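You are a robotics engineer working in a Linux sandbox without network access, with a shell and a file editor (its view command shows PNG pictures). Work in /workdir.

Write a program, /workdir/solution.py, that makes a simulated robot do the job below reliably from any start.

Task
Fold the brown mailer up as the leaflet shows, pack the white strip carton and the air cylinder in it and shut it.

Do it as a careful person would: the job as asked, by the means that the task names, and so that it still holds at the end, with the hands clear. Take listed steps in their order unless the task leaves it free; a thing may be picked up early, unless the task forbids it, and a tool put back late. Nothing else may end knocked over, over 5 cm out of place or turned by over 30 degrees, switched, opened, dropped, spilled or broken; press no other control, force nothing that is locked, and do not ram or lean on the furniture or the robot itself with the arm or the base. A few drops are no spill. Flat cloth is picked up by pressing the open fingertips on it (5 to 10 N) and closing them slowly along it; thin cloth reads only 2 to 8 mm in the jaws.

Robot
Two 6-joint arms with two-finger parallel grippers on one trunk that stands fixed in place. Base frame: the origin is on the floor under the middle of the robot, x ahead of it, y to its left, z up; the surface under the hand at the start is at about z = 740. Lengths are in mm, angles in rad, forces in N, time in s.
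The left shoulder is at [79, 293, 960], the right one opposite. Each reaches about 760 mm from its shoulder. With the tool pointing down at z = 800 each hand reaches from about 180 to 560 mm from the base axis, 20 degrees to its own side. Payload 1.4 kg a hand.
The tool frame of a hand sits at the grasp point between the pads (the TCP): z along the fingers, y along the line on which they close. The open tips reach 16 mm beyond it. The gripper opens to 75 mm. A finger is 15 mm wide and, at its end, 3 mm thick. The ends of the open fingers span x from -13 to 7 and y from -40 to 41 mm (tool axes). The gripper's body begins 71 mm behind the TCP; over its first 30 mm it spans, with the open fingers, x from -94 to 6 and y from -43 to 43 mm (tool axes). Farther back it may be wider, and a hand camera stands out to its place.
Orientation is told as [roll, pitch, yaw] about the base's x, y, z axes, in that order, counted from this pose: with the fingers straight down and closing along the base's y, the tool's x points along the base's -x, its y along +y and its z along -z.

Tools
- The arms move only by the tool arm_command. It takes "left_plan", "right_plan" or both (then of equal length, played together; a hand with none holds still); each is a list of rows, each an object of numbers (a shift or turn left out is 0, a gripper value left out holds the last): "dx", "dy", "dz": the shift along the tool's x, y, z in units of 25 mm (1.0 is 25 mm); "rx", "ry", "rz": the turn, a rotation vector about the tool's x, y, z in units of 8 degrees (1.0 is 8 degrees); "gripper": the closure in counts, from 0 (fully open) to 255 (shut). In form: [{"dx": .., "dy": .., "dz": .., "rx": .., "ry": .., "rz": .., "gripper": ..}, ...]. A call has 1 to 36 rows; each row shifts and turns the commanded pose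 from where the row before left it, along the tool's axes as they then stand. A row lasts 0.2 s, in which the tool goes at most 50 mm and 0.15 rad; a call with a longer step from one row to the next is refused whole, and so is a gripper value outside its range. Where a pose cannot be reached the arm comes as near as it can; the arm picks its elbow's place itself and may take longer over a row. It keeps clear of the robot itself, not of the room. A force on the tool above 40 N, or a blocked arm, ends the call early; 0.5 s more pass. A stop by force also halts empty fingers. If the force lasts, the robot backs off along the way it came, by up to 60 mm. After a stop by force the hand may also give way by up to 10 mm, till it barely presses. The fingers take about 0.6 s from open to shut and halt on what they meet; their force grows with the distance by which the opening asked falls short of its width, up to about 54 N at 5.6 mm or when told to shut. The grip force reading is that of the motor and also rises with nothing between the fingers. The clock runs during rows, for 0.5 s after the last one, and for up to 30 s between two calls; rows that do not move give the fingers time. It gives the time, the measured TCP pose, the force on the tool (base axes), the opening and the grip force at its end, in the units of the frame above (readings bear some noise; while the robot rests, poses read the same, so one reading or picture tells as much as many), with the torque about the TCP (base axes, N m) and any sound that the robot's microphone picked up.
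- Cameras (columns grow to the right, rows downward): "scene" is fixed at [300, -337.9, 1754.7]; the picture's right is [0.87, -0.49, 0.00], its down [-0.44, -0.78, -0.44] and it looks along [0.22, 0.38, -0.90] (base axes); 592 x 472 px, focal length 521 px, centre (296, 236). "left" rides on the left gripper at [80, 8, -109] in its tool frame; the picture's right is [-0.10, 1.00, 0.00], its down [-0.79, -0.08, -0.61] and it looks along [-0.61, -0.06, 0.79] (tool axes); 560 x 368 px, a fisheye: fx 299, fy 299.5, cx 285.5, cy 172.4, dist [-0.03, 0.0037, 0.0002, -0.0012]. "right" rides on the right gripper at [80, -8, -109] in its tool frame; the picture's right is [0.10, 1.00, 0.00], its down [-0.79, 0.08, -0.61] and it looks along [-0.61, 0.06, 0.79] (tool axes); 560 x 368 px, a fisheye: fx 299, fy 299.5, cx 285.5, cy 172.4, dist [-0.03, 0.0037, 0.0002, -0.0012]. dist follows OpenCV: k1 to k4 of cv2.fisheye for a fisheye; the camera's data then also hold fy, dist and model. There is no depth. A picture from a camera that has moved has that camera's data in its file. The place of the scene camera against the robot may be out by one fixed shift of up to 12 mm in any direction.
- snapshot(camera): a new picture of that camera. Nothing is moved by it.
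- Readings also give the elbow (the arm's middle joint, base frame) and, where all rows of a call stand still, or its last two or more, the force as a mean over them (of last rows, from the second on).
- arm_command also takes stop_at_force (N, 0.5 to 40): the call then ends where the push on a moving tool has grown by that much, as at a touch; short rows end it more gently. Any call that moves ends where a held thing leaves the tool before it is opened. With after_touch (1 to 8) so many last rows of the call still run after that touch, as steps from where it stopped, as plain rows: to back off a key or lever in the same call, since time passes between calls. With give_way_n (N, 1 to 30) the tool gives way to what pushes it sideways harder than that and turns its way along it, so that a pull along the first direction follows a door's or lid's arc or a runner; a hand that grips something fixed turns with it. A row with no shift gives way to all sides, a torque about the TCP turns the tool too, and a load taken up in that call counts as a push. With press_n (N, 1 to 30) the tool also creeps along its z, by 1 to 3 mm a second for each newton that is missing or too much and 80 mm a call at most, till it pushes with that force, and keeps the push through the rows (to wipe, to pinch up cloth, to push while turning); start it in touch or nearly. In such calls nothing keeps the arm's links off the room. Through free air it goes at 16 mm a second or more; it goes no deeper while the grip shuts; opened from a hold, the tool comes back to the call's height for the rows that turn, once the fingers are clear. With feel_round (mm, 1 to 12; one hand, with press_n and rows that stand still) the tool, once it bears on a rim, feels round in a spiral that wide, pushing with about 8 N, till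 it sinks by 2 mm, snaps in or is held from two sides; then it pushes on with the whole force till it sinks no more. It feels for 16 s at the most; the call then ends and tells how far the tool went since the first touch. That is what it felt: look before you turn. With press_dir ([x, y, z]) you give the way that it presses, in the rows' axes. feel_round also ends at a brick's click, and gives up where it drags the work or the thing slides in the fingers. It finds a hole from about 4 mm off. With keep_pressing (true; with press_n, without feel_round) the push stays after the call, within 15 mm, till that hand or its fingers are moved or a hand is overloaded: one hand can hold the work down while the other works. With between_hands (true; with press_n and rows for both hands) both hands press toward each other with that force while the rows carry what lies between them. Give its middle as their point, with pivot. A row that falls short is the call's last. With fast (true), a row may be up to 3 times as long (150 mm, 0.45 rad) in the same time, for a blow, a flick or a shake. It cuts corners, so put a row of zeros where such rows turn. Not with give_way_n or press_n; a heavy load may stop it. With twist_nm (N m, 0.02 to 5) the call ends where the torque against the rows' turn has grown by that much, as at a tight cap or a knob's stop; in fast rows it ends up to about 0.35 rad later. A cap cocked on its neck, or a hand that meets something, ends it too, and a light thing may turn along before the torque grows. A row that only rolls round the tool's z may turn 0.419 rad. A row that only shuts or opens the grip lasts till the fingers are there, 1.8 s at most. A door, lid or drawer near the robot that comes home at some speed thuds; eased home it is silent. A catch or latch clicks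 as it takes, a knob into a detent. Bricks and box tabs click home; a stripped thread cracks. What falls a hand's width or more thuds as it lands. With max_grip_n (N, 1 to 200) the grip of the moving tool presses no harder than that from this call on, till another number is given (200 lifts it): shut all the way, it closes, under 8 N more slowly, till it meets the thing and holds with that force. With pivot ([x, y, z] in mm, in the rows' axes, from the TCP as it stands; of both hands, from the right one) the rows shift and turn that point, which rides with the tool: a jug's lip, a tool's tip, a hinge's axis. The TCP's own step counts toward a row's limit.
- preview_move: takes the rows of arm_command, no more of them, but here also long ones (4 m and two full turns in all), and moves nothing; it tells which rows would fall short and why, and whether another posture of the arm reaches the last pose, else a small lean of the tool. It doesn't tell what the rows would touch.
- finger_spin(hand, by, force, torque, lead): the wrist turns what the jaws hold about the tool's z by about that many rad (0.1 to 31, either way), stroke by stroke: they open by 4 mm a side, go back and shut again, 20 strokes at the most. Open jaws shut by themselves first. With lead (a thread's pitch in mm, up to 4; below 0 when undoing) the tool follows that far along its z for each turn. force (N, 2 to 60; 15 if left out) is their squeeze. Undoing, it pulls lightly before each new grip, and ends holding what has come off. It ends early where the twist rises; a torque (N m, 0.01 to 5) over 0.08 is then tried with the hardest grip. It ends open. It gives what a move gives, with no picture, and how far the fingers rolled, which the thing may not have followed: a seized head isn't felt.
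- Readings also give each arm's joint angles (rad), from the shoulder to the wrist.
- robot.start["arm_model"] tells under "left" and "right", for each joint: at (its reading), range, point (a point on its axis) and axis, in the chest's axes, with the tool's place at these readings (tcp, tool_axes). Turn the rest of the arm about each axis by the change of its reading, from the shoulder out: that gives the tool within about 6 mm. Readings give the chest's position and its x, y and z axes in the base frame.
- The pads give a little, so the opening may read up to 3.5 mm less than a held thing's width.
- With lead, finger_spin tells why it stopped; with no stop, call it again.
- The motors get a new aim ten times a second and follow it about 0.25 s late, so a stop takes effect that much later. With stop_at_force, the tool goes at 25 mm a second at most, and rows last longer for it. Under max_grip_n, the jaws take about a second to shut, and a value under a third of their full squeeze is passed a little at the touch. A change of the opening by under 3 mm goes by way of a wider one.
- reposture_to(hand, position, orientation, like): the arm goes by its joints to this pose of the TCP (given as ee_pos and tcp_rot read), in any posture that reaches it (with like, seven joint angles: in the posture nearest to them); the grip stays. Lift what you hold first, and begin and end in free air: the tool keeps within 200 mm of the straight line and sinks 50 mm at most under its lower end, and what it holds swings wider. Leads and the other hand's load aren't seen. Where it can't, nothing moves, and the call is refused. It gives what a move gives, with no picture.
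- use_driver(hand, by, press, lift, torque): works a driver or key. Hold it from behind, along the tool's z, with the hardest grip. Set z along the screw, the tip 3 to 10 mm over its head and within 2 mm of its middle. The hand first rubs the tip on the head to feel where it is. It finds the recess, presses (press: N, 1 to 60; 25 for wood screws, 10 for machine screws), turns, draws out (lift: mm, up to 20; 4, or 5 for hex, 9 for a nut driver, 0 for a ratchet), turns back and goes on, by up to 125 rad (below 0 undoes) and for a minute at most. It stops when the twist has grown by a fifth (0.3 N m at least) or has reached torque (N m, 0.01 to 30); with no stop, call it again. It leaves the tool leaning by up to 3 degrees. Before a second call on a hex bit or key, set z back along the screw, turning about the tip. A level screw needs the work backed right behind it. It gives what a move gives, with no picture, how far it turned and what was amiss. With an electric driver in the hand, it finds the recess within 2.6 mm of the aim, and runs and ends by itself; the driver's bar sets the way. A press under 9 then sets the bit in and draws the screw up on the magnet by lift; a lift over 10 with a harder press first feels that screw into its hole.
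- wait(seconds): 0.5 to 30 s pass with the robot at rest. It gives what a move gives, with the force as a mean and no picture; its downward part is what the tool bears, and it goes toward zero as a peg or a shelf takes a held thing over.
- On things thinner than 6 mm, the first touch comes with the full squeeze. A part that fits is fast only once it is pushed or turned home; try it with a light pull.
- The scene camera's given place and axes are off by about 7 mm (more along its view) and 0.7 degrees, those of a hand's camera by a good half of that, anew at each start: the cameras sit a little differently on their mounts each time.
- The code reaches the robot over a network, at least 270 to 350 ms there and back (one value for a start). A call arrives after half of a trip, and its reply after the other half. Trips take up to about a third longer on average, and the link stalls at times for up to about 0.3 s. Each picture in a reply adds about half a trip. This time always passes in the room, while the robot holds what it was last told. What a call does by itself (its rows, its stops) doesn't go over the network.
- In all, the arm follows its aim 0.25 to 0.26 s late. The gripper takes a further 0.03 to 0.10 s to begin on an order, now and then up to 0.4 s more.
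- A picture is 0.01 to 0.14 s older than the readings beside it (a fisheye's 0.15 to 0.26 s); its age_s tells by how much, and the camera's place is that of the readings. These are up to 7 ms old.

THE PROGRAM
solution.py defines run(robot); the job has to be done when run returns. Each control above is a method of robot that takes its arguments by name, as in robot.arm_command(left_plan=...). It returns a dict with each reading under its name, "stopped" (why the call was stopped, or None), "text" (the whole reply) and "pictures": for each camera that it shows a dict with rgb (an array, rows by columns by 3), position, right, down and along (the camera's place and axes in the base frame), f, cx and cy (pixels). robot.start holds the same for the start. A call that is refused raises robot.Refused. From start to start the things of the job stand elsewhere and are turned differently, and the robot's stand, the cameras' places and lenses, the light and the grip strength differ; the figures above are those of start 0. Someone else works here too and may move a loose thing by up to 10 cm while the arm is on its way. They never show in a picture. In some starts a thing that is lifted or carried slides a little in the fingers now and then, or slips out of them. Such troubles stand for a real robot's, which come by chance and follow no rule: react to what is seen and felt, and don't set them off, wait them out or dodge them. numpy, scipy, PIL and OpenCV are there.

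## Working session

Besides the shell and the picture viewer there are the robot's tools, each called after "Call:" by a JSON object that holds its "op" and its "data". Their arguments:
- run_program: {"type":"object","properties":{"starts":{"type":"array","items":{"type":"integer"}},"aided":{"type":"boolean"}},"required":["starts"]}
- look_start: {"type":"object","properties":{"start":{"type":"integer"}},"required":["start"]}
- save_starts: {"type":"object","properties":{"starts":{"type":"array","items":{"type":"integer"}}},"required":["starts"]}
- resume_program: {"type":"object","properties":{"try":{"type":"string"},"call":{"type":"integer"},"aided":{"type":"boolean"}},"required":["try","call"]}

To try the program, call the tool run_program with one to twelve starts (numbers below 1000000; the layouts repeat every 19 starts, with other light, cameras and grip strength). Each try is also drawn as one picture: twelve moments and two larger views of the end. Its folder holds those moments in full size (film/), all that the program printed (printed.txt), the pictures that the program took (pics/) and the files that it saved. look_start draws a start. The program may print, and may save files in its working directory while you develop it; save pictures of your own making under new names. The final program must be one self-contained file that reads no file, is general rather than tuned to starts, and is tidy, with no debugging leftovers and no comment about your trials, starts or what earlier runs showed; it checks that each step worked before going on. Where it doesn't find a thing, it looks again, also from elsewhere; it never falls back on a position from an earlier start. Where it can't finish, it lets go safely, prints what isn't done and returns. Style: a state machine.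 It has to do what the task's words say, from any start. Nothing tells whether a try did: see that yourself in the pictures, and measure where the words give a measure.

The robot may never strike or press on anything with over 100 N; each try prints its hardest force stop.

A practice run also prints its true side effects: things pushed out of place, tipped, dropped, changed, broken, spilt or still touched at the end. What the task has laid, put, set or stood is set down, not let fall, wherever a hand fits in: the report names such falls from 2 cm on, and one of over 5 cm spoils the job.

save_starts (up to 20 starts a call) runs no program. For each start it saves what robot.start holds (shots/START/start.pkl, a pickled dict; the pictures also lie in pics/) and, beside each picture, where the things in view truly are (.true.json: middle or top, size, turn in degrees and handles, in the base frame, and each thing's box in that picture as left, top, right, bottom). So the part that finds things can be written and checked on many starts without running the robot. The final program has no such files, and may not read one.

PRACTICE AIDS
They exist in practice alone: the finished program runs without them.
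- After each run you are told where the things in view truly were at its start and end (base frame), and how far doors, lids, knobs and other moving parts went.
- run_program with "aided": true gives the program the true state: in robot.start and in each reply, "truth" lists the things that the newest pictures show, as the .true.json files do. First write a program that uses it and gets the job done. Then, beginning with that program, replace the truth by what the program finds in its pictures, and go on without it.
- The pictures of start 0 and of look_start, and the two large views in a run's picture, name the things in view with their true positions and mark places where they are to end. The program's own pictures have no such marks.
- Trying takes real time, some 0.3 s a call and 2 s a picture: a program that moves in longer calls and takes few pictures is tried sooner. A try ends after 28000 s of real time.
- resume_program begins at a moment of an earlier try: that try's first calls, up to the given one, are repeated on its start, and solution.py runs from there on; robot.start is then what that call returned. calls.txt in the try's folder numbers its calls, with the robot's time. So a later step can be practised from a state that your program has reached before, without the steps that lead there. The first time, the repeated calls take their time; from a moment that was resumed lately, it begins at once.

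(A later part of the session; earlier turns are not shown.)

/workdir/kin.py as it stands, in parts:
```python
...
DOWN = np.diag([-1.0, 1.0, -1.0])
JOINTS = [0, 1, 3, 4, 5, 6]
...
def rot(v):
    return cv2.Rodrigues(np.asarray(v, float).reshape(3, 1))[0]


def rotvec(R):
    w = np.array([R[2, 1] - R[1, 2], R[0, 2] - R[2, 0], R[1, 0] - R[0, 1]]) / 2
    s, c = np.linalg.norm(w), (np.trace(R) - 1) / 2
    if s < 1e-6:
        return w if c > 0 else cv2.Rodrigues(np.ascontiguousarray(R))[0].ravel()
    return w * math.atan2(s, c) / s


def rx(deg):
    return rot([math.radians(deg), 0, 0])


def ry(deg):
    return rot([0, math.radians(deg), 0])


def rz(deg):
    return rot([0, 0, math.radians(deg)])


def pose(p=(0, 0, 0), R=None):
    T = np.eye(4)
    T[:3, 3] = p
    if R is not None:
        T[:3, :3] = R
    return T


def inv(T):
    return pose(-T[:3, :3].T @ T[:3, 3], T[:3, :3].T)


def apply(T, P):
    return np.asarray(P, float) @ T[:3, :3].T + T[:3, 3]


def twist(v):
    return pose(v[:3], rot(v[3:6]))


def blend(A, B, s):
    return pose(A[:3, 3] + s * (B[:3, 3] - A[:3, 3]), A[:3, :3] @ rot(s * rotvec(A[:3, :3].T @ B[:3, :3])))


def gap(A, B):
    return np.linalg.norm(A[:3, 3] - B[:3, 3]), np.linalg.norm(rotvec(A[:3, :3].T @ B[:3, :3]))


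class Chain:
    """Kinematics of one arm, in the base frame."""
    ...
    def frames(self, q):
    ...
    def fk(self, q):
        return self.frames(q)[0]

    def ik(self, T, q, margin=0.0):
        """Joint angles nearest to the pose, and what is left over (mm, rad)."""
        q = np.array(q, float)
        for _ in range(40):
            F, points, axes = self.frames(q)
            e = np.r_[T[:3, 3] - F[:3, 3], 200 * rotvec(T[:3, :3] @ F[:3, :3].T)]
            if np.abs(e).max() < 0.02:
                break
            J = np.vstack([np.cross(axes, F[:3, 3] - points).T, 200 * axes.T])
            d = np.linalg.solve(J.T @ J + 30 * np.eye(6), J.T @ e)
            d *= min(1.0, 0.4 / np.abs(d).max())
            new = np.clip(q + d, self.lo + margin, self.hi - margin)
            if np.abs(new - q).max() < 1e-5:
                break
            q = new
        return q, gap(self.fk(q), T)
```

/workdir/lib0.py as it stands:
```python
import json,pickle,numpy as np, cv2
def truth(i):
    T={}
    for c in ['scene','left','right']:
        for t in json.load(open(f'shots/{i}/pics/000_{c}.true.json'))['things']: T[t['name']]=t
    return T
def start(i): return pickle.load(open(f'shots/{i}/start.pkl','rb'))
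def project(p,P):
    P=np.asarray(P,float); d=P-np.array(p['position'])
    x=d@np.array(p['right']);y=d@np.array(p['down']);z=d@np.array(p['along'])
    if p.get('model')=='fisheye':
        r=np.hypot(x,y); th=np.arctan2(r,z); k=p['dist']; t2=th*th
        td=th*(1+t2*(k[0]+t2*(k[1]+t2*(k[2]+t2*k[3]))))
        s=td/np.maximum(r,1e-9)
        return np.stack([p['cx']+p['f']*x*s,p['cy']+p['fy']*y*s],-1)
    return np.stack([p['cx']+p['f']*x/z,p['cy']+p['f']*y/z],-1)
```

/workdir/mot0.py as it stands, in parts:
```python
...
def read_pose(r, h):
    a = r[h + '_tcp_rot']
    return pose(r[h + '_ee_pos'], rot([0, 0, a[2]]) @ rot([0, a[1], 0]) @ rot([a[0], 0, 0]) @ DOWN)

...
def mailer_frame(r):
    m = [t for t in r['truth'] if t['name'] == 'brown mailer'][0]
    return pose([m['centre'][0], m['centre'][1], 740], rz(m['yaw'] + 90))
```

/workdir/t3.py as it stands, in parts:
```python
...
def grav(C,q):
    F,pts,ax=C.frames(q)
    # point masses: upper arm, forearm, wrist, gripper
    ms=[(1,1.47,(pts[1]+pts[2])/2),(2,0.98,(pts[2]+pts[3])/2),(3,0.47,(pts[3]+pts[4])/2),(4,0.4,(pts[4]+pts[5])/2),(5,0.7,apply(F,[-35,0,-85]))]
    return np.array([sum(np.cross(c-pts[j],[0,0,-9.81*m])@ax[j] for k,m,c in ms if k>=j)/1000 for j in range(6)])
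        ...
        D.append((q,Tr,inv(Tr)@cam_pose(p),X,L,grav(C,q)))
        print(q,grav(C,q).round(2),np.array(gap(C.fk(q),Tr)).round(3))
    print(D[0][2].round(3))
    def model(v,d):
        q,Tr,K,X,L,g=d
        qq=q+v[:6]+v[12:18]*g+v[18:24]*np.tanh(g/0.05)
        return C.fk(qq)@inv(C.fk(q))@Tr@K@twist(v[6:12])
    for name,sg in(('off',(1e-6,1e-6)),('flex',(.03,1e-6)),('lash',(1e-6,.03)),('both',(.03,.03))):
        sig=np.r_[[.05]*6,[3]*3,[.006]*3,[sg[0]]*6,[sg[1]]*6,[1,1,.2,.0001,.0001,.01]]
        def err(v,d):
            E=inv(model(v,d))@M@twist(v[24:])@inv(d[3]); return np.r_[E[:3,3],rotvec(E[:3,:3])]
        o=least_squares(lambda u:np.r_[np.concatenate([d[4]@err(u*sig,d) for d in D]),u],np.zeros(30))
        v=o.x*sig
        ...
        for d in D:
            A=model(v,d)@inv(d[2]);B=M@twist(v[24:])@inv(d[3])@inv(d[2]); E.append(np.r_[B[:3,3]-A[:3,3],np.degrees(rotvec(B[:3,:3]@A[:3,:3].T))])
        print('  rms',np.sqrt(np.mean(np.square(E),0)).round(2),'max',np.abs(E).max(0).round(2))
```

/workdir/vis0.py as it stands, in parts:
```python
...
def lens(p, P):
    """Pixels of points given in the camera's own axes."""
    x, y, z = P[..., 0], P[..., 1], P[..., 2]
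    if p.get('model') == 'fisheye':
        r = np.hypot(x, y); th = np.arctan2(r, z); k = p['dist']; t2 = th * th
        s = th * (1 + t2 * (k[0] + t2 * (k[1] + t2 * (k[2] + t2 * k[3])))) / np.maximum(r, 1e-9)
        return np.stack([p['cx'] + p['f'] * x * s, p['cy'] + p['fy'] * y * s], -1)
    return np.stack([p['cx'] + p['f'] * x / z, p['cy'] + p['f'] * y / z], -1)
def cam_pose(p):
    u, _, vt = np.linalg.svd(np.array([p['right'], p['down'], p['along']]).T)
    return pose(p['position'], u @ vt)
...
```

View /workdir/pics/m.png

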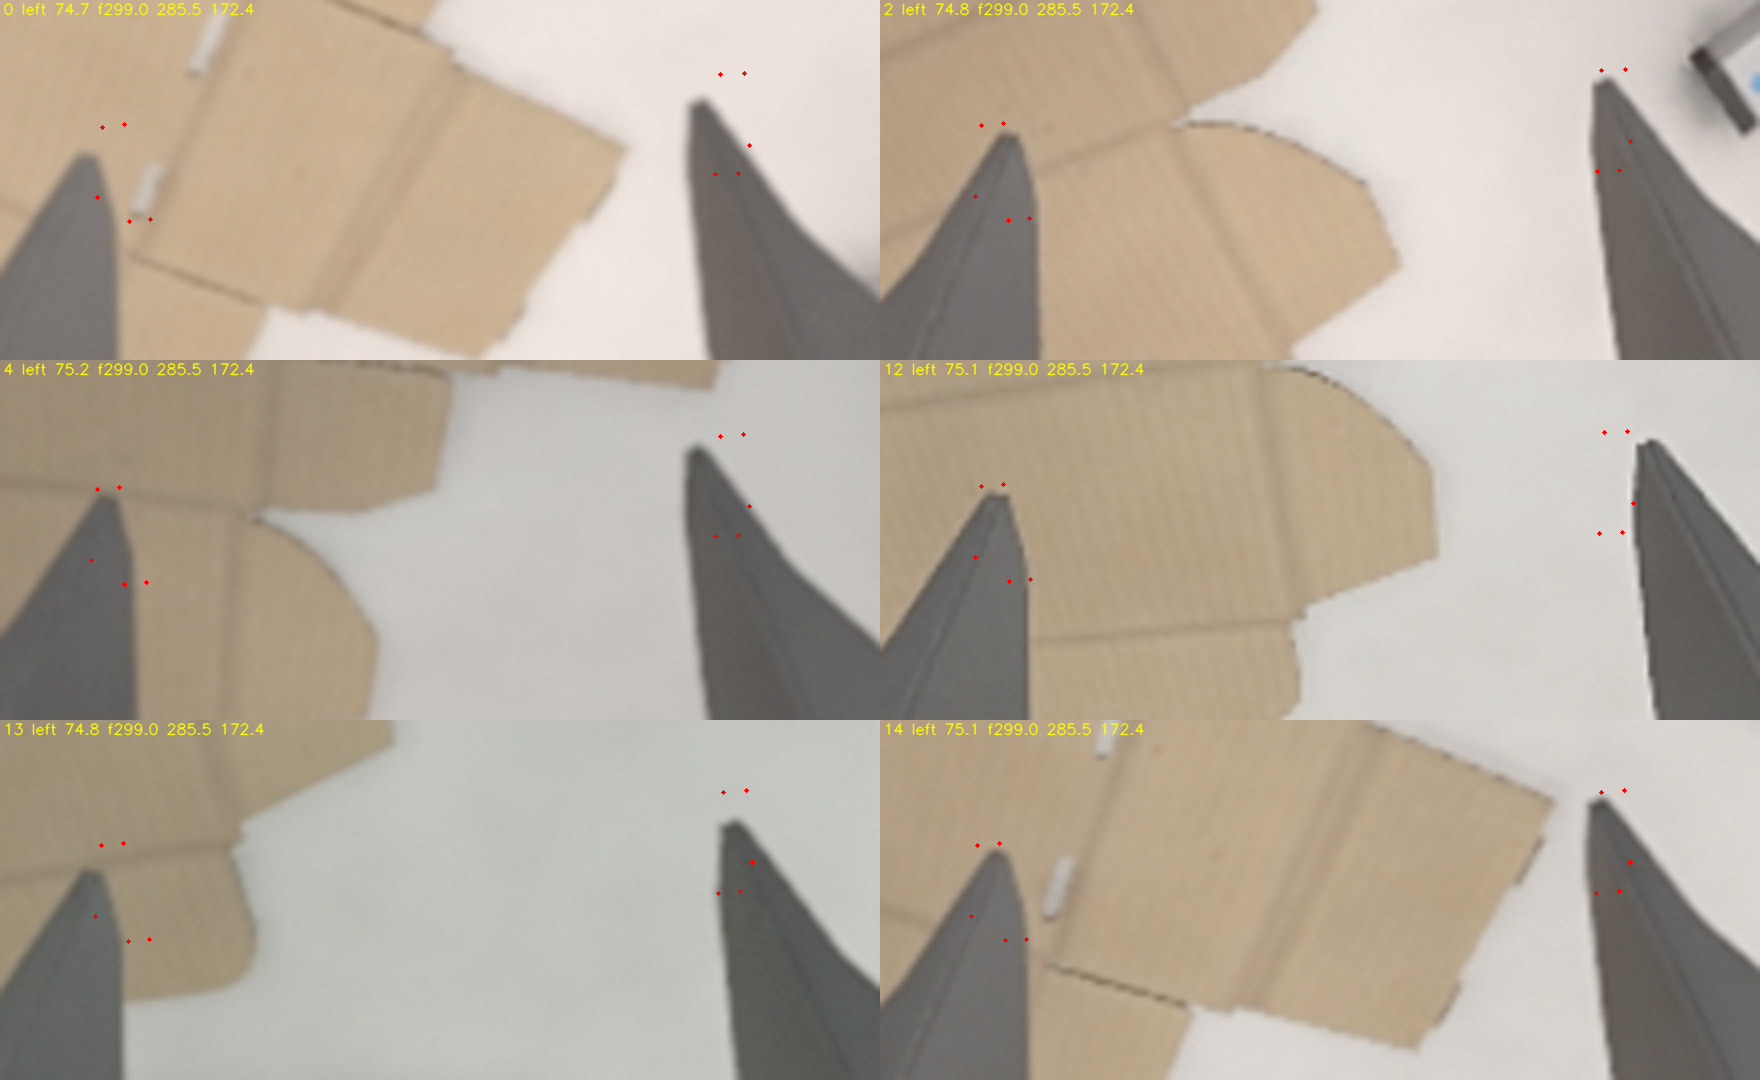

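```bash
cd /workdir; cat >> vis0.py <<'E'

def find_tip(p, uv):
    """The end of the dark finger that is expected near pixel uv."""
    k = 4
    x0, y0 = int(uv[0]) - 28, int(uv[1]) - 24
    g = cv2.resize(p['rgb'][y0:y0 + 60, x0:x0 + 56].astype(np.float32).max(-1), None, fx=k, fy=k, interpolation=cv2.INTER_CUBIC)
    dark = np.percentile(g[-8 * k:], 10)
    light = np.percentile(g[:30 * k], 20)
    if light < dark * 1.5 + 15:
        return None
    for _ in range(2):
        lab, n = ndimage.label(g < (dark + light) / 2)
        if n == 0:
            return None
        ys, xs = np.nonzero(lab == np.bincount(lab[-1][lab[-1] > 0], minlength=1).argmax())
        top = ys.min()
        near = ys < top + 3 * k
        x = xs[near].mean()
        if top < 5 * k or np.ptp(xs[near]) > 10 * k:
            return None
        light = np.median(g[top - 4 * k:top - 2 * k, max(0, int(x) - 3 * k):int(x) + 3 * k])
    return np.array([x0 + (x + .5) / k - .5, y0 + top / k - .5])
E
cat > t5.py <<'E'
from vis0 import *
from mont import *
from lib0 import start
exec(open('mot0.py').read())
np.set_printoptions(linewidth=200,suppress=True)
def ray(p,uv):
    a=(uv[0]-p['cx'])/p['f'];b=(uv[1]-p['cy'])/p['fy'];td=np.hypot(a,b);th=td;k=p['dist']
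    for _ in range(6): t2=th*th; th=td/(1+t2*(k[0]+t2*(k[1]+t2*(k[2]+t2*k[3]))))
    return np.array([a/td*np.sin(th),b/td*np.sin(th),np.cos(th)])
for h in('left','right'):
    A=[];Ks=[]
    for i in range(19):
        s=start(i);p=s['pictures'][h]; Ks.append(inv(read_pose(s,h))@cam_pose(p))
    K=pose(np.mean([k[:3,3] for k in Ks],0),rot(np.mean([rotvec(Ks[0][:3,:3].T@k[:3,:3]) for k in Ks],0))); K[:3,:3]=Ks[0][:3,:3]@K[:3,:3]
    print(K.round(4), np.std([k[:3,3] for k in Ks],0))
    for i in range(19):
        s=start(i);p=s['pictures'][h]
        t=[find_tip(p,lens(p,apply(inv(K),[6,sg*38.5,16]))) for sg in(1,-1)]
        if t[0] is None or t[1] is None: continue
        r=[K[:3,:3]@ray(p,u) for u in t]
        # distances so that the tips are 77 apart along y
        d=np.linalg.lstsq(np.array([r[0],-r[1]]).T,[0,77,0],rcond=None)[0]
        m=K[:3,3]+(r[0]*d[0]+r[1]*d[1])/2
        A.append(m); print(i,np.round(t,1).ravel(),m.round(1),(r[0]*d[0]-r[1]*d[1]).round(1))
    print(h,np.mean(A,0),np.std(A,0))
E
python3 t5.py
```

```text
[[  -0.0978   -0.7871   -0.609    80.0847]
 [   0.9952   -0.0776   -0.0596    7.7701]
 [  -0.0004   -0.6119    0.7909 -109.7389]
 [   0.        0.        0.        1.    ]] [0.34888184 0.25365276 0.20185464]
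0 [354.9 134.2 200.9 148. ] [ 4.9 -4.1 13.7] [ 0.2 77.   0.1]
1 [367.1 131.  209.7 144.8] [ 7.2  1.6 12.1] [ 0.3 77.   0.2]
2 [361.1 129.  211.3 142.5] [ 4.4  0.2 19.1] [ 0.4 77.   0.2]
3 [370.6 133.5 218.3 145.8] [ 3.5  4.5 16.1] [-0.1 77.  -0. ]
4 [354.2 131.  205.9 143. ] [ 3.3 -3.2 20.1] [-0.3 77.  -0.2]
5 [358.5 129.5 204.8 142.8] [ 6.5 -2.  15.6] [ 0. 77.  0.]
7 [371.6 133.2 208.2 151.8] [8.4 2.3 5.9] [ 2.  76.9  1.2]
8 [357.8 126.2 203.1 139.2] [ 8.5 -2.4 15.6] [-0.2 77.  -0.1]
11 [369.  131.2 198.8 153.8] [12.  -0.3  0.6] [ 3.1 76.8  1.9]
12 [372.3 129.2 208.3 142.8] [10.9  2.8  7.6] [-0.1 77.  -0. ]
13 [363.1 134.5 202.1 146.8] [ 8.2 -1.3  8.5] [-0.6 77.  -0.3]
14 [359.8 129.  208.6 142. ] [ 5.3 -0.8 18. ] [ 0.1 77.   0. ]
15 [358.4 123.8 203.4 138. ] [ 9.4 -2.1 15.7] [ 0.3 77.   0.2]
17 [360.5 115.8 195.2 131.8] [17.2 -2.7  9.1] [ 0.5 77.   0.3]
left [ 7.82634029 -0.51282536 12.69582582] [3.63976987 2.43647029 5.43213256]
[[   0.0973   -0.7871   -0.6091   80.0772]
 [   0.9953    0.0767    0.0598   -7.7765]
 [  -0.0003   -0.612     0.7908 -110.2586]
 [   0.        0.        0.        1.    ]] [0.5290952  0.51579713 0.24491039]
4 [364.7 144.5 211.9 130.2] [ 5.5  1.6 15.4] [-0.6 77.  -0.3]
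6 [357.5 144.5 204.9 131.5] [ 4.6 -2.1 15.7] [-0.2 77.  -0.1]
8 [357.5 143.8 192.4 130.5] [10.7 -5.6  5.9] [ 0. 77.  0.]
10 [364.2 143.2 209.7 130.2] [ 6.4  0.8 14.4] [-0. 77. -0.]
11 [368.6 133.  202.7 117.8] [16.3 -0.9  8. ] [-0.4 77.  -0.2]
12 [374.3 143.2 211.1 128. ] [11.5  3.1  7.3] [-0.5 77.  -0.3]
13 [359.8 142.2 205.9 130.2] [ 6.  -1.3 15.1] [ 0.3 77.   0.2]
14 [361.4 141.  198.  127.8] [11.2 -3.3  7.9] [ 0.1 77.   0. ]
18 [368.5 140.8 207.4 127.8] [10.7  0.9  9.6] [ 0.3 77.   0.2]
right [ 9.2062222  -0.76407799 11.01810572] [3.60160467 2.52549773 3.79186654]
```

```bash
cd /workdir; python3 - <<'E'
s=open('t3.py').read()
s=s.replace("        print(q,grav(C,q).round(2),np.array(gap(C.fk(q),Tr)).round(3))\n","        tips=[find_tip(p,lens(p,apply(inv(D[0][2]),[6,sg*38.5,16]))) for sg in(1,-1)] if len(D)==1 else tips; p0=p\n")
s=s.replace("    print(D[0][2].round(3))\n","    K0=np.mean([d[2] for d in D],0); u_,_,vt=np.linalg.svd(K0[:3,:3]); K0[:3,:3]=u_@vt\n")
s=s.replace("@Tr@K@twist","@Tr@K0@twist").replace("inv(d[2])","inv(K0@twist(v[6:12]))")
s=s.replace("for name,sg in(('off',(1e-6,1e-6)),('flex',(.03,1e-6)),('lash',(1e-6,.03)),('both',(.03,.03))):","for name,sg in(('off',(1e-6,1e-6,1e-4,1e-6)),('off+xyz',(1e-6,1e-6,20,1e-6)),('off+6',(1e-6,1e-6,20,.03)),('flex+xyz',(.03,1e-6,20,1e-6)),('both+6',(.03,.03,20,.03))):")
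s=s.replace("[3]*3,[.006]*3","[3,3,7],[.006]*3").replace("[1,1,.2,.0001,.0001,.01]","[sg[2]]*3,[sg[3]]*2,1e-6")
s=s.replace("for d in D]),u]","for d in D]),u,(lens(p0,apply(inv(K0@twist((u*sig)[6:12])),[[6,39.3,15.5],[6,-39.3,15.5]]))-tips).ravel()*3]")
open('t3b.py','w').write(s)
E
python3 t3b.py
```

```text
left off cost 914.2 off [ 1.27 -2.73  4.02 -5.68  0.54  1.08] cam [-4.4 -0.5  4.4] [ 0.01  0.76 -0.06] flex [ 0.  0.  0. -0.  0.  0.] lash [ 0.  0. -0. -0.  0. -0.] [ 0. -0. -0. -0.  0. -0.]
  rms [2.09 3.08 1.96 0.24 0.29 0.25] max [3.97 5.01 5.6  0.53 0.7  0.4 ]
left off+xyz cost 144.5 off [ 0.23 -0.17  0.05 -4.25  0.81  0.3 ] cam [-3.1 -0.8  6.8] [-0.11  0.32 -0.19] flex [-0.  0.  0.  0. -0. -0.] lash [ 0. -0. -0.  0. -0.  0.] [17.131 -2.838 -1.953 -0.     0.    -0.   ]
  rms [0.67 1.09 0.71 0.15 0.1  0.24] max [1.5  2.24 1.54 0.3  0.22 0.41]
left off+6 cost 141.4 off [ 0.23  0.17 -0.08 -4.21  0.78  0.33] cam [-3.  -0.7  6.8] [-0.09  0.3  -0.2 ] flex [0. 0. 0. 0. 0. 0.] lash [-0. -0.  0.  0.  0.  0.] [16.59  -2.643 -3.513  0.002  0.004 -0.   ]
  rms [0.65 1.08 0.7  0.17 0.11 0.23] max [1.41 2.25 1.52 0.35 0.27 0.42]
left flex+xyz cost 98.7 off [ 0.18 -1.21  0.08 -4.13  0.81  0.33] cam [-3.  -0.9  6.8] [-0.13  0.26 -0.14] flex [ 0.    0.05  0.06  0.4  -0.02  1.53] lash [-0.  0.  0.  0.  0.  0.] [16.081 -1.62  -0.073  0.     0.    -0.   ]
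  rms [0.41 0.73 0.69 0.14 0.11 0.24] max [0.93 1.64 1.36 0.26 0.3  0.41]
left both+6 cost 93.3 off [ 0.17 -0.76  0.13 -4.11  0.8   0.36] cam [-2.9 -0.9  6.8] [-0.11  0.21 -0.12] flex [ 0.    0.07  0.01  0.28 -0.08  0.01] lash [ 0.   -0.28  0.05  0.11  0.05  0.09] [15.698 -1.256 -1.367  0.002  0.003 -0.   ]
  rms [0.44 0.75 0.61 0.14 0.11 0.23] max [0.82 1.53 1.07 0.27 0.28 0.41]
right off cost 1110.7 off [ 0.66 -2.7   5.06 -6.92 -0.43  5.3 ] cam [-3.5 -0.5  3.9] [-0.06 -0.16 -0.19] flex [ 0.  0.  0. -0.  0.  0.] lash [ 0.  0. -0. -0.  0. -0.] [ 0.  0. -0.  0.  0.  0.]
  rms [2.63 2.95 2.42 0.33 0.31 0.33] max [5.1  5.04 5.09 0.7  0.59 0.6 ]
right off+xyz cost 286.3 off [-0.16  0.26  0.4  -5.2  -0.24  4.7 ] cam [-4.5 -0.8  7.2] [-0.11  0.2  -0.09] flex [ 0.  0.  0.  0. -0. -0.] lash [-0.  0. -0.  0. -0.  0.] [18.184  4.667 -2.604  0.     0.    -0.   ]
  rms [1.07 1.37 1.3  0.3  0.13 0.31] max [1.68 2.58 2.24 0.67 0.29 0.53]
right off+6 cost 163.8 off [-0.11  0.69 -0.03 -4.85 -0.99  4.95] cam [-4.6 -1.   7.1] [-0.21  0.21 -0.05] flex [-0.  0.  0.  0.  0.  0.] lash [-0.  0.  0.  0.  0.  0.] [15.603  7.297 -2.345  0.011  0.014 -0.   ]
  rms [0.82 1.07 0.93 0.25 0.07 0.23] max [1.72 2.28 2.64 0.49 0.18 0.4 ]
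right flex+xyz cost 211.1 off [-0.23 -0.22 -0.14 -5.33 -0.22  4.71] cam [-4.6 -0.9  7.3] [-0.12  0.28 -0.14] flex [ 0.    0.01  0.2   0.48 -0.09  0.32] lash [-0. -0.  0.  0.  0. -0.] [17.387  3.551 -1.905  0.     0.     0.   ]
  rms [0.66 1.19 1.28 0.31 0.12 0.31] max [1.13 2.78 1.89 0.73 0.29 0.54]
right both+6 cost 103.6 off [-0.2  -0.45  0.28 -4.61 -1.02  4.92] cam [-4.7 -1.2  7.3] [-0.24  0.28 -0.11] flex [-0.    0.09 -0.05  0.43  0.07 -0.01] lash [ 0.   -0.16  0.1   0.12  0.06  0.2 ] [14.493  5.827 -0.471  0.01   0.015  0.   ]
  rms [0.48 0.86 0.67 0.24 0.09 0.23] max [0.91 1.81 1.79 0.51 0.2  0.39]
```

```bash
cd /workdir; cat > arm1.py <<'E'

TIPS = np.array([[6, 39.3, 15.5], [6, -39.3, 15.5]])
ERR_MEAN = np.r_[np.zeros(18), np.radians([0, .07, .05, .4, 0, 0])]
ERR_SIGMA = np.r_[.02, .02, .02, .08, .04, .08, 3, 3, 7, .006, .006, .006, 20, 20, 10, .012, .012, .003, np.radians([.01, .04, .06, .15, .15, .1])]

class Model:
    """Where the hand truly is for given joint readings: offsets, sag, mount of arm and camera."""
    def __init__(self, start, h):
        self.chain = Chain(start['arm_model'][h], np.array(start['chest position']))
        self.cam0 = inv(read_pose(start, h)) @ cam_pose(start['pictures'][h])
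        self.err = ERR_MEAN.copy()
        self.root = pose(self.chain.points[0])
    def load(self, q):
        F, pts, ax = self.chain.frames(q)
        centres = np.vstack([(pts[1:5] + pts[2:6]) / 2, apply(F, [-35, 0, -85])])
        w = np.array([1.47, .98, .47, .4, .7])[:, None] * [0, 0, -9.81e-3]
        return np.array([np.cross(centres[max(j - 1, 0):] - pts[j], w[max(j - 1, 0):]).sum(0) @ ax[j] for j in range(6)])
    def mount(self, e):
        return self.root @ twist(e[12:18]) @ inv(self.root)
    def tool(self, q, e=None, g=None):
        e = self.err if e is None else e
        g = self.load(q) if g is None else g
        return self.mount(e) @ self.chain.fk(q + e[:6] + e[18:] * g)
    def cam(self, e=None):
        return self.cam0 @ twist((self.err if e is None else e)[6:12])
    def solve(self, T, q):
        """Joint readings for a true pose, and the miss (mm, rad), also against the joints' ends."""
        c, e = self.chain, self.err
        shift = e[:6] + e[18:] * self.load(q)
        q2, miss = c.ik(inv(self.mount(e)) @ T, q + shift, c.lo + shift + .03, c.hi + shift - .03)
        return q2 - e[:6] - e[18:] * self.load(q2 - shift), miss
E
python3 - <<'E'
s=open('/workdir/kin.py').read()
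s=s.replace("def ik(self, T, q, margin=0.0):","def ik(self, T, q, lo=None, hi=None):").replace("np.clip(q + d, self.lo + margin, self.hi - margin)","np.clip(q + d, self.lo if lo is None else lo, self.hi if hi is None else hi)")
open('/workdir/kin.py','w').write(s)
E
cat > t6.py <<'E'
from vis0 import *
from mont import *
exec(open('mot0.py').read()); exec(open('arm1.py').read())
np.set_printoptions(linewidth=200,suppress=True)
log=load(3); s=log[0][1]; M=mailer_frame(s)
res=pickle.load(open('cal3.pkl','rb')); out={}
for h in('left','right'):
    m=Model(s,h); D=[]
    for c,p,r,X,(Q,e,n) in res:
        if c!=h: continue
        q=np.array(r[h+'_joint angles'])[JOINTS]
        f=lambda v:((lens(p,apply(twist(v)@X,Q))-e)*n).sum(1)
        J=np.array([(f(np.eye(6)[k]*1e-4)-f(np.zeros(6)))/1e-4 for k in range(6)]).T
        cov=np.linalg.inv(J.T@J)*1.0+np.diag([.5,.5,.5,.002,.002,.002])**2
        D.append((q,m.load(q),X,np.linalg.cholesky(np.linalg.inv(cov)).T))
        if len(D)==1: p0=p; tips=np.array([find_tip(p,u) for u in lens(p,apply(inv(m.cam0),TIPS))])
    def F(u):
        e=ERR_MEAN+u*ERR_SIGMA; o=[u,(lens(p0,apply(inv(m.cam(e)),TIPS))-tips).ravel()*3]
        for q,g,X,L in D:
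            E=inv(m.tool(q,e,g)@m.cam(e))@M@inv(X); o.append(L@np.r_[E[:3,3],rotvec(E[:3,:3])])
        return np.concatenate(o)
    o=least_squares(F,np.zeros(24)); m.err=ERR_MEAN+o.x*ERR_SIGMA; print(o.cost,o.x.round(1))
    out[h]=m.err.round(5).tolist()
    T=pose([400,0,760],DOWN); q,miss=m.solve(T,D[0][0]); print(miss,gap(m.tool(q),T))
open('cal12.py','w').write('\nCAL=%r\n'%out)
E
python3 t6.py
cat > bot1.py <<'E'

import pickle
HANDS = ('left', 'right')
def aim(heading, tilt=0, roll=0):
    return rz(heading) @ ry(-tilt) @ rx(roll) @ DOWN
def place(P, R, pt=(0, 0, 16)):
    return pose(np.asarray(P, float) - R @ np.asarray(pt, float), R)
SHORT = {'front wall':'F','back wall':'B','left front ear':'LFe','right front ear':'RFe','left back ear':'LBe','right back ear':'RBe','left outer wall':'Lo','left wall top':'Lt','left inner wall':'Li','right outer wall':'Ro','right wall top':'Rt','right inner wall':'Ri','lid':'lid','left lid wing':'Lw','right lid wing':'Rw'}
def angles(r):
    o=[]
    for t in r.get('truth', []):
        n=t['name'][13:]
        if 'now' in t and t['name'].startswith('brown') and abs(t['now'])>=1: o.append(f"{SHORT.get(n,n)}={t['now']:.0f}")
        if t['name']=='brown mailer': o.insert(0,f"M({t['centre'][0]:.0f},{t['centre'][1]:.0f},{t['centre'][2]:.0f},{t['yaw']+90:.0f},t{t['tilt']})")
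    return ' '.join(o)
class Bot:
    def __init__(self, robot, start=None):
        self.robot = robot
        self.r = robot.start
        self.m = {h: Model(start or robot.start, h) for h in HANDS}
        for h in HANDS: self.m[h].err = np.array(CAL[h])
        self.cmd = {h: read_pose(self.r, h) for h in HANDS}
        self.qc = {h: self.q(h) for h in HANDS}
        self.M = np.eye(4)
        self.aim = {h: self.tool(h) for h in HANDS}
        self.log = []
        self.note('start', robot.start)
    def note(self, tag, r):
        self.log.append((tag, {k: v for k, v in r.items() if k != 'text'}, {h: T.copy() for h, T in self.aim.items()}))
    def save(self):
        pickle.dump(self.log, open('log.pkl', 'wb'))
    def q(self, h): return np.array(self.r[h + '_joint angles'])[JOINTS]
    def tool(self, h): return self.m[h].tool(self.q(h))
    def at(self, h, pt=(0, 0, 16)): return apply(inv(self.M) @ self.tool(h), pt)
    def rows(self, h, path, step, turn):
        out = []; A = self.aim[h]; q = self.qc[h]
        for B in path:
            B = self.M @ B
            d, a = gap(A, B)
            n = max(1, int(math.ceil(max(d / step, a / turn))))
            for k in range(n):
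                T = blend(A, B, (k + 1) / n)
                q, miss = self.m[h].solve(T, q)
                if miss[0] > 2 and k == n - 1: print('MISS', h, np.round(miss, 2), q.round(2))
                out.append((T, q))
            A = B
        return out
    def go(self, step=35, turn=0.12, grip=None, hold=0, tag='', opts=None, pt=(0, 0, 16), **paths):
        P = {h: self.rows(h, p if isinstance(p, list) else [p], step, turn) for h, p in paths.items()}
        n = max(len(p) for p in P.values()) + hold
        for k0 in range(0, n, 36):
            plans = {}
            for h, p in P.items():
                rows = []
                for k in range(k0, min(n, k0 + 36)):
                    self.aim[h], self.qc[h] = p[min(k, len(p) - 1)]
                    B = self.m[h].chain.fk(self.qc[h])
                    D = inv(self.cmd[h]) @ B
                    v = np.r_[D[:3, 3] / 25, rotvec(D[:3, :3]) / math.radians(8)]
                    row = dict(zip(['dx', 'dy', 'dz', 'rx', 'ry', 'rz'], map(float, v.round(5))))
                    if grip is not None and h in grip: row['gripper'] = grip[h]
                    rows.append(row); self.cmd[h] = B
                plans[h + '_plan'] = rows
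            self.r = self.robot.arm_command(**plans, **(opts or {}))
            self.note('go ' + tag, self.r)
            if self.r['stopped']:
                print('stopped', self.r['stopped'])
                for h in P: self.cmd[h] = read_pose(self.r, h); self.qc[h] = self.q(h); self.aim[h] = self.tool(h)
                break
        f = lambda v: '(' + ','.join('%.1f' % a for a in v) + ')'
        print('%3d %5.1f' % (sum(not l[0].startswith('snap') for l in self.log) - 1, self.r['time_s']), tag, *[h[0] + ' aim' + f(apply(inv(self.M) @ self.aim[h], pt)) + ' at' + f(self.at(h, pt)) + ' F' + f(self.r[h + '_force']) for h in P], angles(self.r))
        return self.r
    def snap(self, cam, tag=''):
        s = self.robot.snapshot(camera=cam)
        self.note('snap ' + tag, {**self.r, **s})
        print('   snap', sum(l[0].startswith('snap') for l in self.log) - 1, cam, tag, angles(s))
        return s
E
cat > e2.py <<'E'

def run(robot):
    b = Bot(robot)
    try:
        b.M = mailer_frame(robot.start)
        Rr = aim(30, 10)
        b.go(left=place((85, 185, 60), aim(0)), right=place((85, -40, 60), Rr), grip={'left': 255, 'right': 255})
        b.snap('scene')
        for z in (10, 5, 0, -5, -10, -20):
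            b.go(right=place((85, -40, z), Rr), step=15, tag='press')
        b.snap('right', 'touch')
        for z in (10, 4, 0, -4):
            b.go(left=place((85, 170, z), aim(0)), step=15, tag='down')
        b.snap('left', 'touch')
        for y in (162, 158, 154, 150):
            b.go(left=place((85, y, -3), aim(0)), step=4, tag='in')
        for y, z in ((150, 2), (149, 6), (148, 10), (146, 15), (143, 22)):
            b.go(left=place((85, y, z), aim(0)), step=4, tag='up')
        b.snap('left'); b.snap('scene')
        for y, z in ((130, 25), (115, 25), (103, 25), (90, 25)):
            b.go(left=place((85, y, z), aim(0)), step=6, tag='sweep')
        b.snap('left'); b.snap('scene')
        b.go(left=place((85, 170, 40), aim(0)), step=15, tag='back')
        b.go(left=place((85, 170, 40), aim(0)), hold=10, tag='wait')
        b.snap('left'); b.snap('scene')
    finally:
        b.save()
E
cat > mk.sh <<'E'
#!/bin/bash
(cat kin.py; tail -n +2 vis0.py; sed -n '/^def read_pose/,/^$/p' mot0.py; sed -n '/^def mailer_frame/,$p' mot0.py; cat arm1.py cal12.py bot1.py "$@") > solution.py; python3 -c "import solution"; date
E
chmod +x mk.sh; ./mk.sh e2.py
```

```text
44.16138114580417 [ 0.2 -0.9  0.  -0.9  0.3  0.1 -0.9 -0.3  1.  -0.5  0.8 -0.3 -0.8  0.1  0.  -0.2 -0.3 -0.   0.   0.   0.4  0.5  0.3  0.1]
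(np.float64(0.0008418873170672986), np.float64(4.889992927537584e-06)) (np.float64(0.008695209909914235), np.float64(2.3787488805743665e-05))
59.139699010982504 [-0.1 -0.4  0.2 -1.1 -0.4  1.1 -1.5 -0.4  1.  -0.6  0.7 -0.3 -0.8 -0.2  0.  -0.7 -1.1 -0.   0.  -0.1 -0.3  1.   0.3  0.1]
(np.float64(0.001196477142292888), np.float64(6.639405709779926e-06)) (np.float64(0.008389390456024931), np.float64(2.03690011950393e-05))
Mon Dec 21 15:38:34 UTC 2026
```

Call:
{"op": "run_program", "data": {"starts": [12], "aided": true}}

```text
start 12: the program ran to its end; ended at 42 s after 35 calls; force stops 0; side effects: spares box back is still touched; picture: runs/004_start12/film.png
truly, at the start (base frame, mm): brown mailer middle [295.0, -13.0, 741.0], turned -88.0 degrees; white strip carton middle [498.0, -335.0, 750.0], turned -36.0 degrees; brown mailer inside top [299.0, -12.0, 743.0], turned -88.0 degrees; air cylinder middle [407.0, 323.0, 749.0], turned 85.0 degrees; green plug gauge middle [432.0, -528.0, 782.0], turned -90.0 degrees; red plug gauge middle [432.0, -458.0, 782.0], turned -90.0 degrees; yellow oil bottle middle [462.0, -602.0, 790.0], turned -90.0 degrees; brown mailer left outer wall middle [290.0, 122.0, 741.0], turned to -0.0 degrees (shut 90.0, open 0.0); brown mailer left wall top middle [289.0, 157.0, 741.0], turned to 0.0 degrees (shut 90.0, open 0.0); brown mailer left back ear middle [380.0, 116.0, 741.0], turned to 0.0 degrees (shut 90.0, open 0.0); brown mailer left inner wall middle [288.0, 191.0, 741.0], turned to 0.0 degrees (shut 90.0, open 0.0); brown mailer left front ear middle [202.0, 111.0, 741.0], turned to -0.0 degrees (shut 90.0, open 0.0); brown mailer back wall middle [385.0, -10.0, 741.0], turned to -0.0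 degrees (shut 90.0, open 0.0); brown mailer left lid wing middle [471.0, 108.0, 741.0], turned to 0.0 degrees (shut 90.0, open 0.0); brown mailer front wall middle [204.0, -15.0, 741.0], turned to 0.0 degrees (shut 90.0, open 0.0); brown mailer lid middle [474.0, -7.0, 741.0], turned to -0.0 degrees (shut 90.0, open 0.0)
truly, at the end (base frame, mm): brown mailer middle [295.0, -13.0, 741.0], turned -88.0 degrees; white strip carton middle [498.0, -335.0, 750.0], turned -36.0 degrees; brown mailer inside top [299.0, -12.0, 743.0], turned -88.0 degrees; air cylinder middle [407.0, 323.0, 749.0], turned 85.0 degrees; brown mailer back wall middle [385.0, -10.0, 741.0], turned to 0.0 degrees (shut 90.0, open 0.0); brown mailer left back ear middle [380.0, 116.0, 742.0], turned to 1.3 degrees (shut 90.0, open 0.0); brown mailer right back ear middle [388.0, -136.0, 742.0], turned to 0.0 degrees (shut 90.0, open 0.0); brown mailer left wall top middle [289.0, 157.0, 742.0], turned to -0.0 degrees (shut 90.0, open 0.0); brown mailer left inner wall middle [288.0, 191.0, 742.0], turned to -0.0 degrees (shut 90.0, open 0.0); brown mailer left outer wall middle [291.0, 122.0, 742.0], turned to 0.0 degrees (shut 90.0, open 0.0); brown mailer lid middle [474.0, -7.0, 741.0], turned to 0.0 degrees (shut 90.0, open 0.0); brown mailer right lid wing middle [478.0, -122.0, 742.0], turned to 0.0 degrees (shut 90.0, open 0.0); brown mailer left lid wing middle [471.0, 108.0, 742.0], turned to 0.0 degrees (shut 90.0, open 0.0); brown mailer right outer wall middle [299.0, -147.0, 741.0], turned to 0.0 degrees (shut 90.0, open 0.0); brown mailer right wall top middle [300.0, -182.0, 742.0], turned to -0.0 degrees (shut 90.0, open 0.0); brown mailer front wall middle [205.0, -15.0, 742.0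], turned to -0.0 degrees (shut 90.0, open 0.0)
truly, parts that move: brown mailer left outer wall turns from 90 (shut) to 0 (open) degrees: -0 at the start, -0 to -0 on the way, 0 at the end; brown mailer left wall top turns from 90 (shut) to 0 (open) degrees: 0 at the start, 0 to 0 on the way, -0 at the end; brown mailer left back ear turns from 90 (shut) to 0 (open) degrees: 0 at the start, 0 to 2.1 on the way, 1.3 at the end; brown mailer left inner wall turns from 90 (shut) to 0 (open) degrees: 0 at the start, 0 to 0 on the way, -0 at the end; brown mailer left front ear turns from 90 (shut) to 0 (open) degrees: -0 at the start, -0 to -0 on the way, -0 at the end; brown mailer back wall turns from 90 (shut) to 0 (open) degrees: -0 at the start, -0 to -0 on the way, 0 at the end; brown mailer left lid wing turns from 90 (shut) to 0 (open) degrees: 0 at the start, 0 to 0 on the way, 0 at the end; brown mailer front wall turns from 90 (shut) to 0 (open) degrees: 0 at the start, 0 to 0 on the way, -0 at the end
3.0) F(-1.7,-1.2,1.4) M(295,-13,741,2,t0)
  5   9.0 press r aim(85.0,-40.0,-5.0) at(86.4,-39.3,2.5) F(0.2,-0.3,3.2) M(295,-13,741,2,t0)
  6  10.0 press r aim(85.0,-40.0,-10.0) at(86.6,-39.6,2.5) F(-0.9,-0.2,5.7) M(295,-13,741,2,t0)
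  7  11.0 press r aim(85.0,-40.0,-20.0) at(87.3,-39.1,3.0) F(-2.1,-1.8,10.3) M(295,-13,741,2,t0)
   snap 1 right touch M(295,-13,741,2,t0)
  8  13.1 down l aim(85.0,170.0,10.0) at(85.2,171.2,12.6) F(-1.2,0.2,0.9) M(295,-13,741,2,t0)
  9  14.2 down l aim(85.0,170.0,4.0) at(85.8,170.9,7.3) F(-0.4,-0.2,-0.8) M(295,-13,741,2,t0)
 10  15.2 down l aim(85.0,170.0,0.0) at(86.2,169.8,2.7) F(-2.1,1.1,0.8) M(295,-13,741,2,t0)
 11  16.2 down l aim(85.0,170.0,-4.0) at(86.2,169.8,-1.1) F(-0.8,0.7,3.3) M(295,-13,741,2,t0)
   snap 2 left touch M(295,-13,741,2,t0)
 12  18.1 in l aim(85.0,162.0,-3.0) at(83.8,164.2,-0.7) F(-1.4,1.3,1.6) M(295,-13,741,2,t0)
 13  19.4 in l aim(85.0,158.0,-3.0) at(84.1,161.3,-0.8) F(-0.8,0.1,0.2) M(295,-13,741,2,t0)
 14  20.4 in l aim(85.0,154.0,-3.0) at(84.6,157.1,-0.8) F(-1.6,0.7,1.0) M(295,-13,741,2,t0)
 15  21.7 in l aim(85.0,150.0,-3.0) at(84.5,155.5,-0.5) F(-1.2,1.5,1.8) M(295,-13,741,2,t0)
 16  22.9 up l aim(85.0,150.0,2.0) at(84.7,155.4,0.6) F(-0.4,1.6,-0.2) M(295,-13,741,2,t0) LBe=1
 17  24.1 up l aim(85.0,149.0,6.0) at(83.5,155.5,1.4) F(2.5,-0.4,-2.3) M(295,-13,741,2,t0) LBe=2
 18  25.4 up l aim(85.0,148.0,10.0) at(83.1,152.2,5.1) F(0.0,0.5,-0.7) M(295,-13,741,2,t0) LBe=1
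 19  26.6 up l aim(85.0,146.0,15.0) at(82.9,149.4,11.1) F(-0.3,0.5,-0.5) M(295,-13,741,2,t0) LBe=1
 20  27.8 up l aim(85.0,143.0,22.0) at(84.6,146.2,18.1) F(0.9,0.3,0.4) M(295,-13,741,2,t0) LBe=1
   snap 3 left  M(295,-13,741,2,t0) LBe=1
   snap 4 scene  M(295,-13,741,2,t0) LBe=1
 21  30.2 sweep l aim(85.0,130.0,25.0) at(86.9,130.0,25.5) F(-0.5,1.8,0.7) M(295,-13,741,2,t0) LBe=1
 22  31.7 sweep l aim(85.0,115.0,25.0) at(85.0,116.4,27.0) F(-1.3,1.5,0.2) M(295,-13,741,2,t0) LBe=1
 23  33.1 sweep l aim(85.0,103.0,25.0) at(85.3,104.7,26.5) F(-4.4,1.8,1.5) M(295,-13,741,2,t0) LBe=1
 24  34.5 sweep l aim(85.0,90.0,25.0) at(84.9,92.9,26.7) F(-1.2,1.5,-0.3) M(295,-13,741,2,t0) LBe=1
   snap 5 left  M(295,-13,741,2,t0) LBe=1
   snap 6 scene  M(295,-13,741,2,t0) LBe=1
 25  37.5 back l aim(85.0,170.0,40.0) at(82.5,171.0,37.9) F(2.3,-1.6,-0.6) M(295,-13,741,2,t0) LBe=1
 26  40.5 wait l aim(85.0,170.0,40.0) at(82.0,171.2,37.9) F(1.0,0.2,-0.8) M(295,-13,741,2,t0) LBe=1
   snap 7 left  M(295,-13,741,2,t0) LBe=1
   snap 8 scene  M(295,-13,741,2,t0) LBe=1
```

```bash
cd /workdir; cat > e3.py <<'E'

def run(robot):
    import os
    print(os.getcwd(), os.path.exists('/workdir/cal3.pkl'))
    b = Bot(robot)
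    try:
        b.M = mailer_frame(robot.start)
        Rr = aim(90, 0)
        R = aim(0, 0, -45); pt = (0, 3, 16)
        b.go(left=place((85, 175, 40), R, pt), right=place((60, -60, 40), Rr), grip={'left': 255})
        b.snap('scene')
        b.go(right=place((60, -60, -20), Rr), left=place((85, 168, -4), R, pt), step=12, tag='press', pt=pt)
        b.go(left=place((85, 145, -3), R, pt), step=4, tag='a in', pt=pt)
        b.go(left=place((85, 140, 14), R, pt), step=3, tag='a up', pt=pt)
        b.snap('left')
        b.go(left=[place((85, 175, 14), R, pt)], step=15, tag='a out', pt=pt)
        R = aim(0, 0, -55); pt = (0, 40.5, 16)
        b.go(left=[place((85, 185, 40), R, pt), place((190, 165, 20), R, pt)], grip={'left': 0}, pt=pt)
        b.go(left=place((190, 160, -4), R, pt), step=8, tag='b down', pt=pt)
        b.go(left=place((190, 135, -3), R, pt), step=4, tag='b in', pt=pt)
        b.go(left=place((190, 130, 14), R, pt), step=3, tag='b up', pt=pt)
        b.snap('left')
        b.go(left=[place((190, 165, 14), R, pt)], step=15, tag='b out', pt=pt)
        R = aim(0); pt = (0, 0, 16)
        b.go(left=[place((100, 200, 80), R, pt), place((0, 250, 30), R, pt)], grip={'left': 255}, pt=pt)
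        b.go(left=place((0, 248, -4), R, pt), step=8, tag='c down', pt=pt)
        b.go(left=place((0, 222, -3), R, pt), step=4, tag='c in', pt=pt)
        b.go(left=place((0, 220, 18), R, pt), step=3, tag='c up', pt=pt)
        b.snap('left')
        b.go(left=[place((0, 255, 20), R, pt)], step=15, tag='c out', pt=pt)
        R = aim(0, 0, -25); pt = (0, 3, 16)
        b.go(left=[place((-60, 220, 60), R, pt), place((-85, 172, 25), R, pt)], pt=pt)
        b.go(left=place((-85, 168, -4), R, pt), step=8, tag='d down', pt=pt)
        b.go(left=place((-85, 145, -3), R, pt), step=4, tag='d in', pt=pt)
        b.go(left=place((-85, 142, 14), R, pt), step=3, tag='d up', pt=pt)
        b.snap('left'); b.snap('scene')
    finally:
        b.save()
E
./mk.sh e3.py
```

```text
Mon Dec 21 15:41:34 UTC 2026
```

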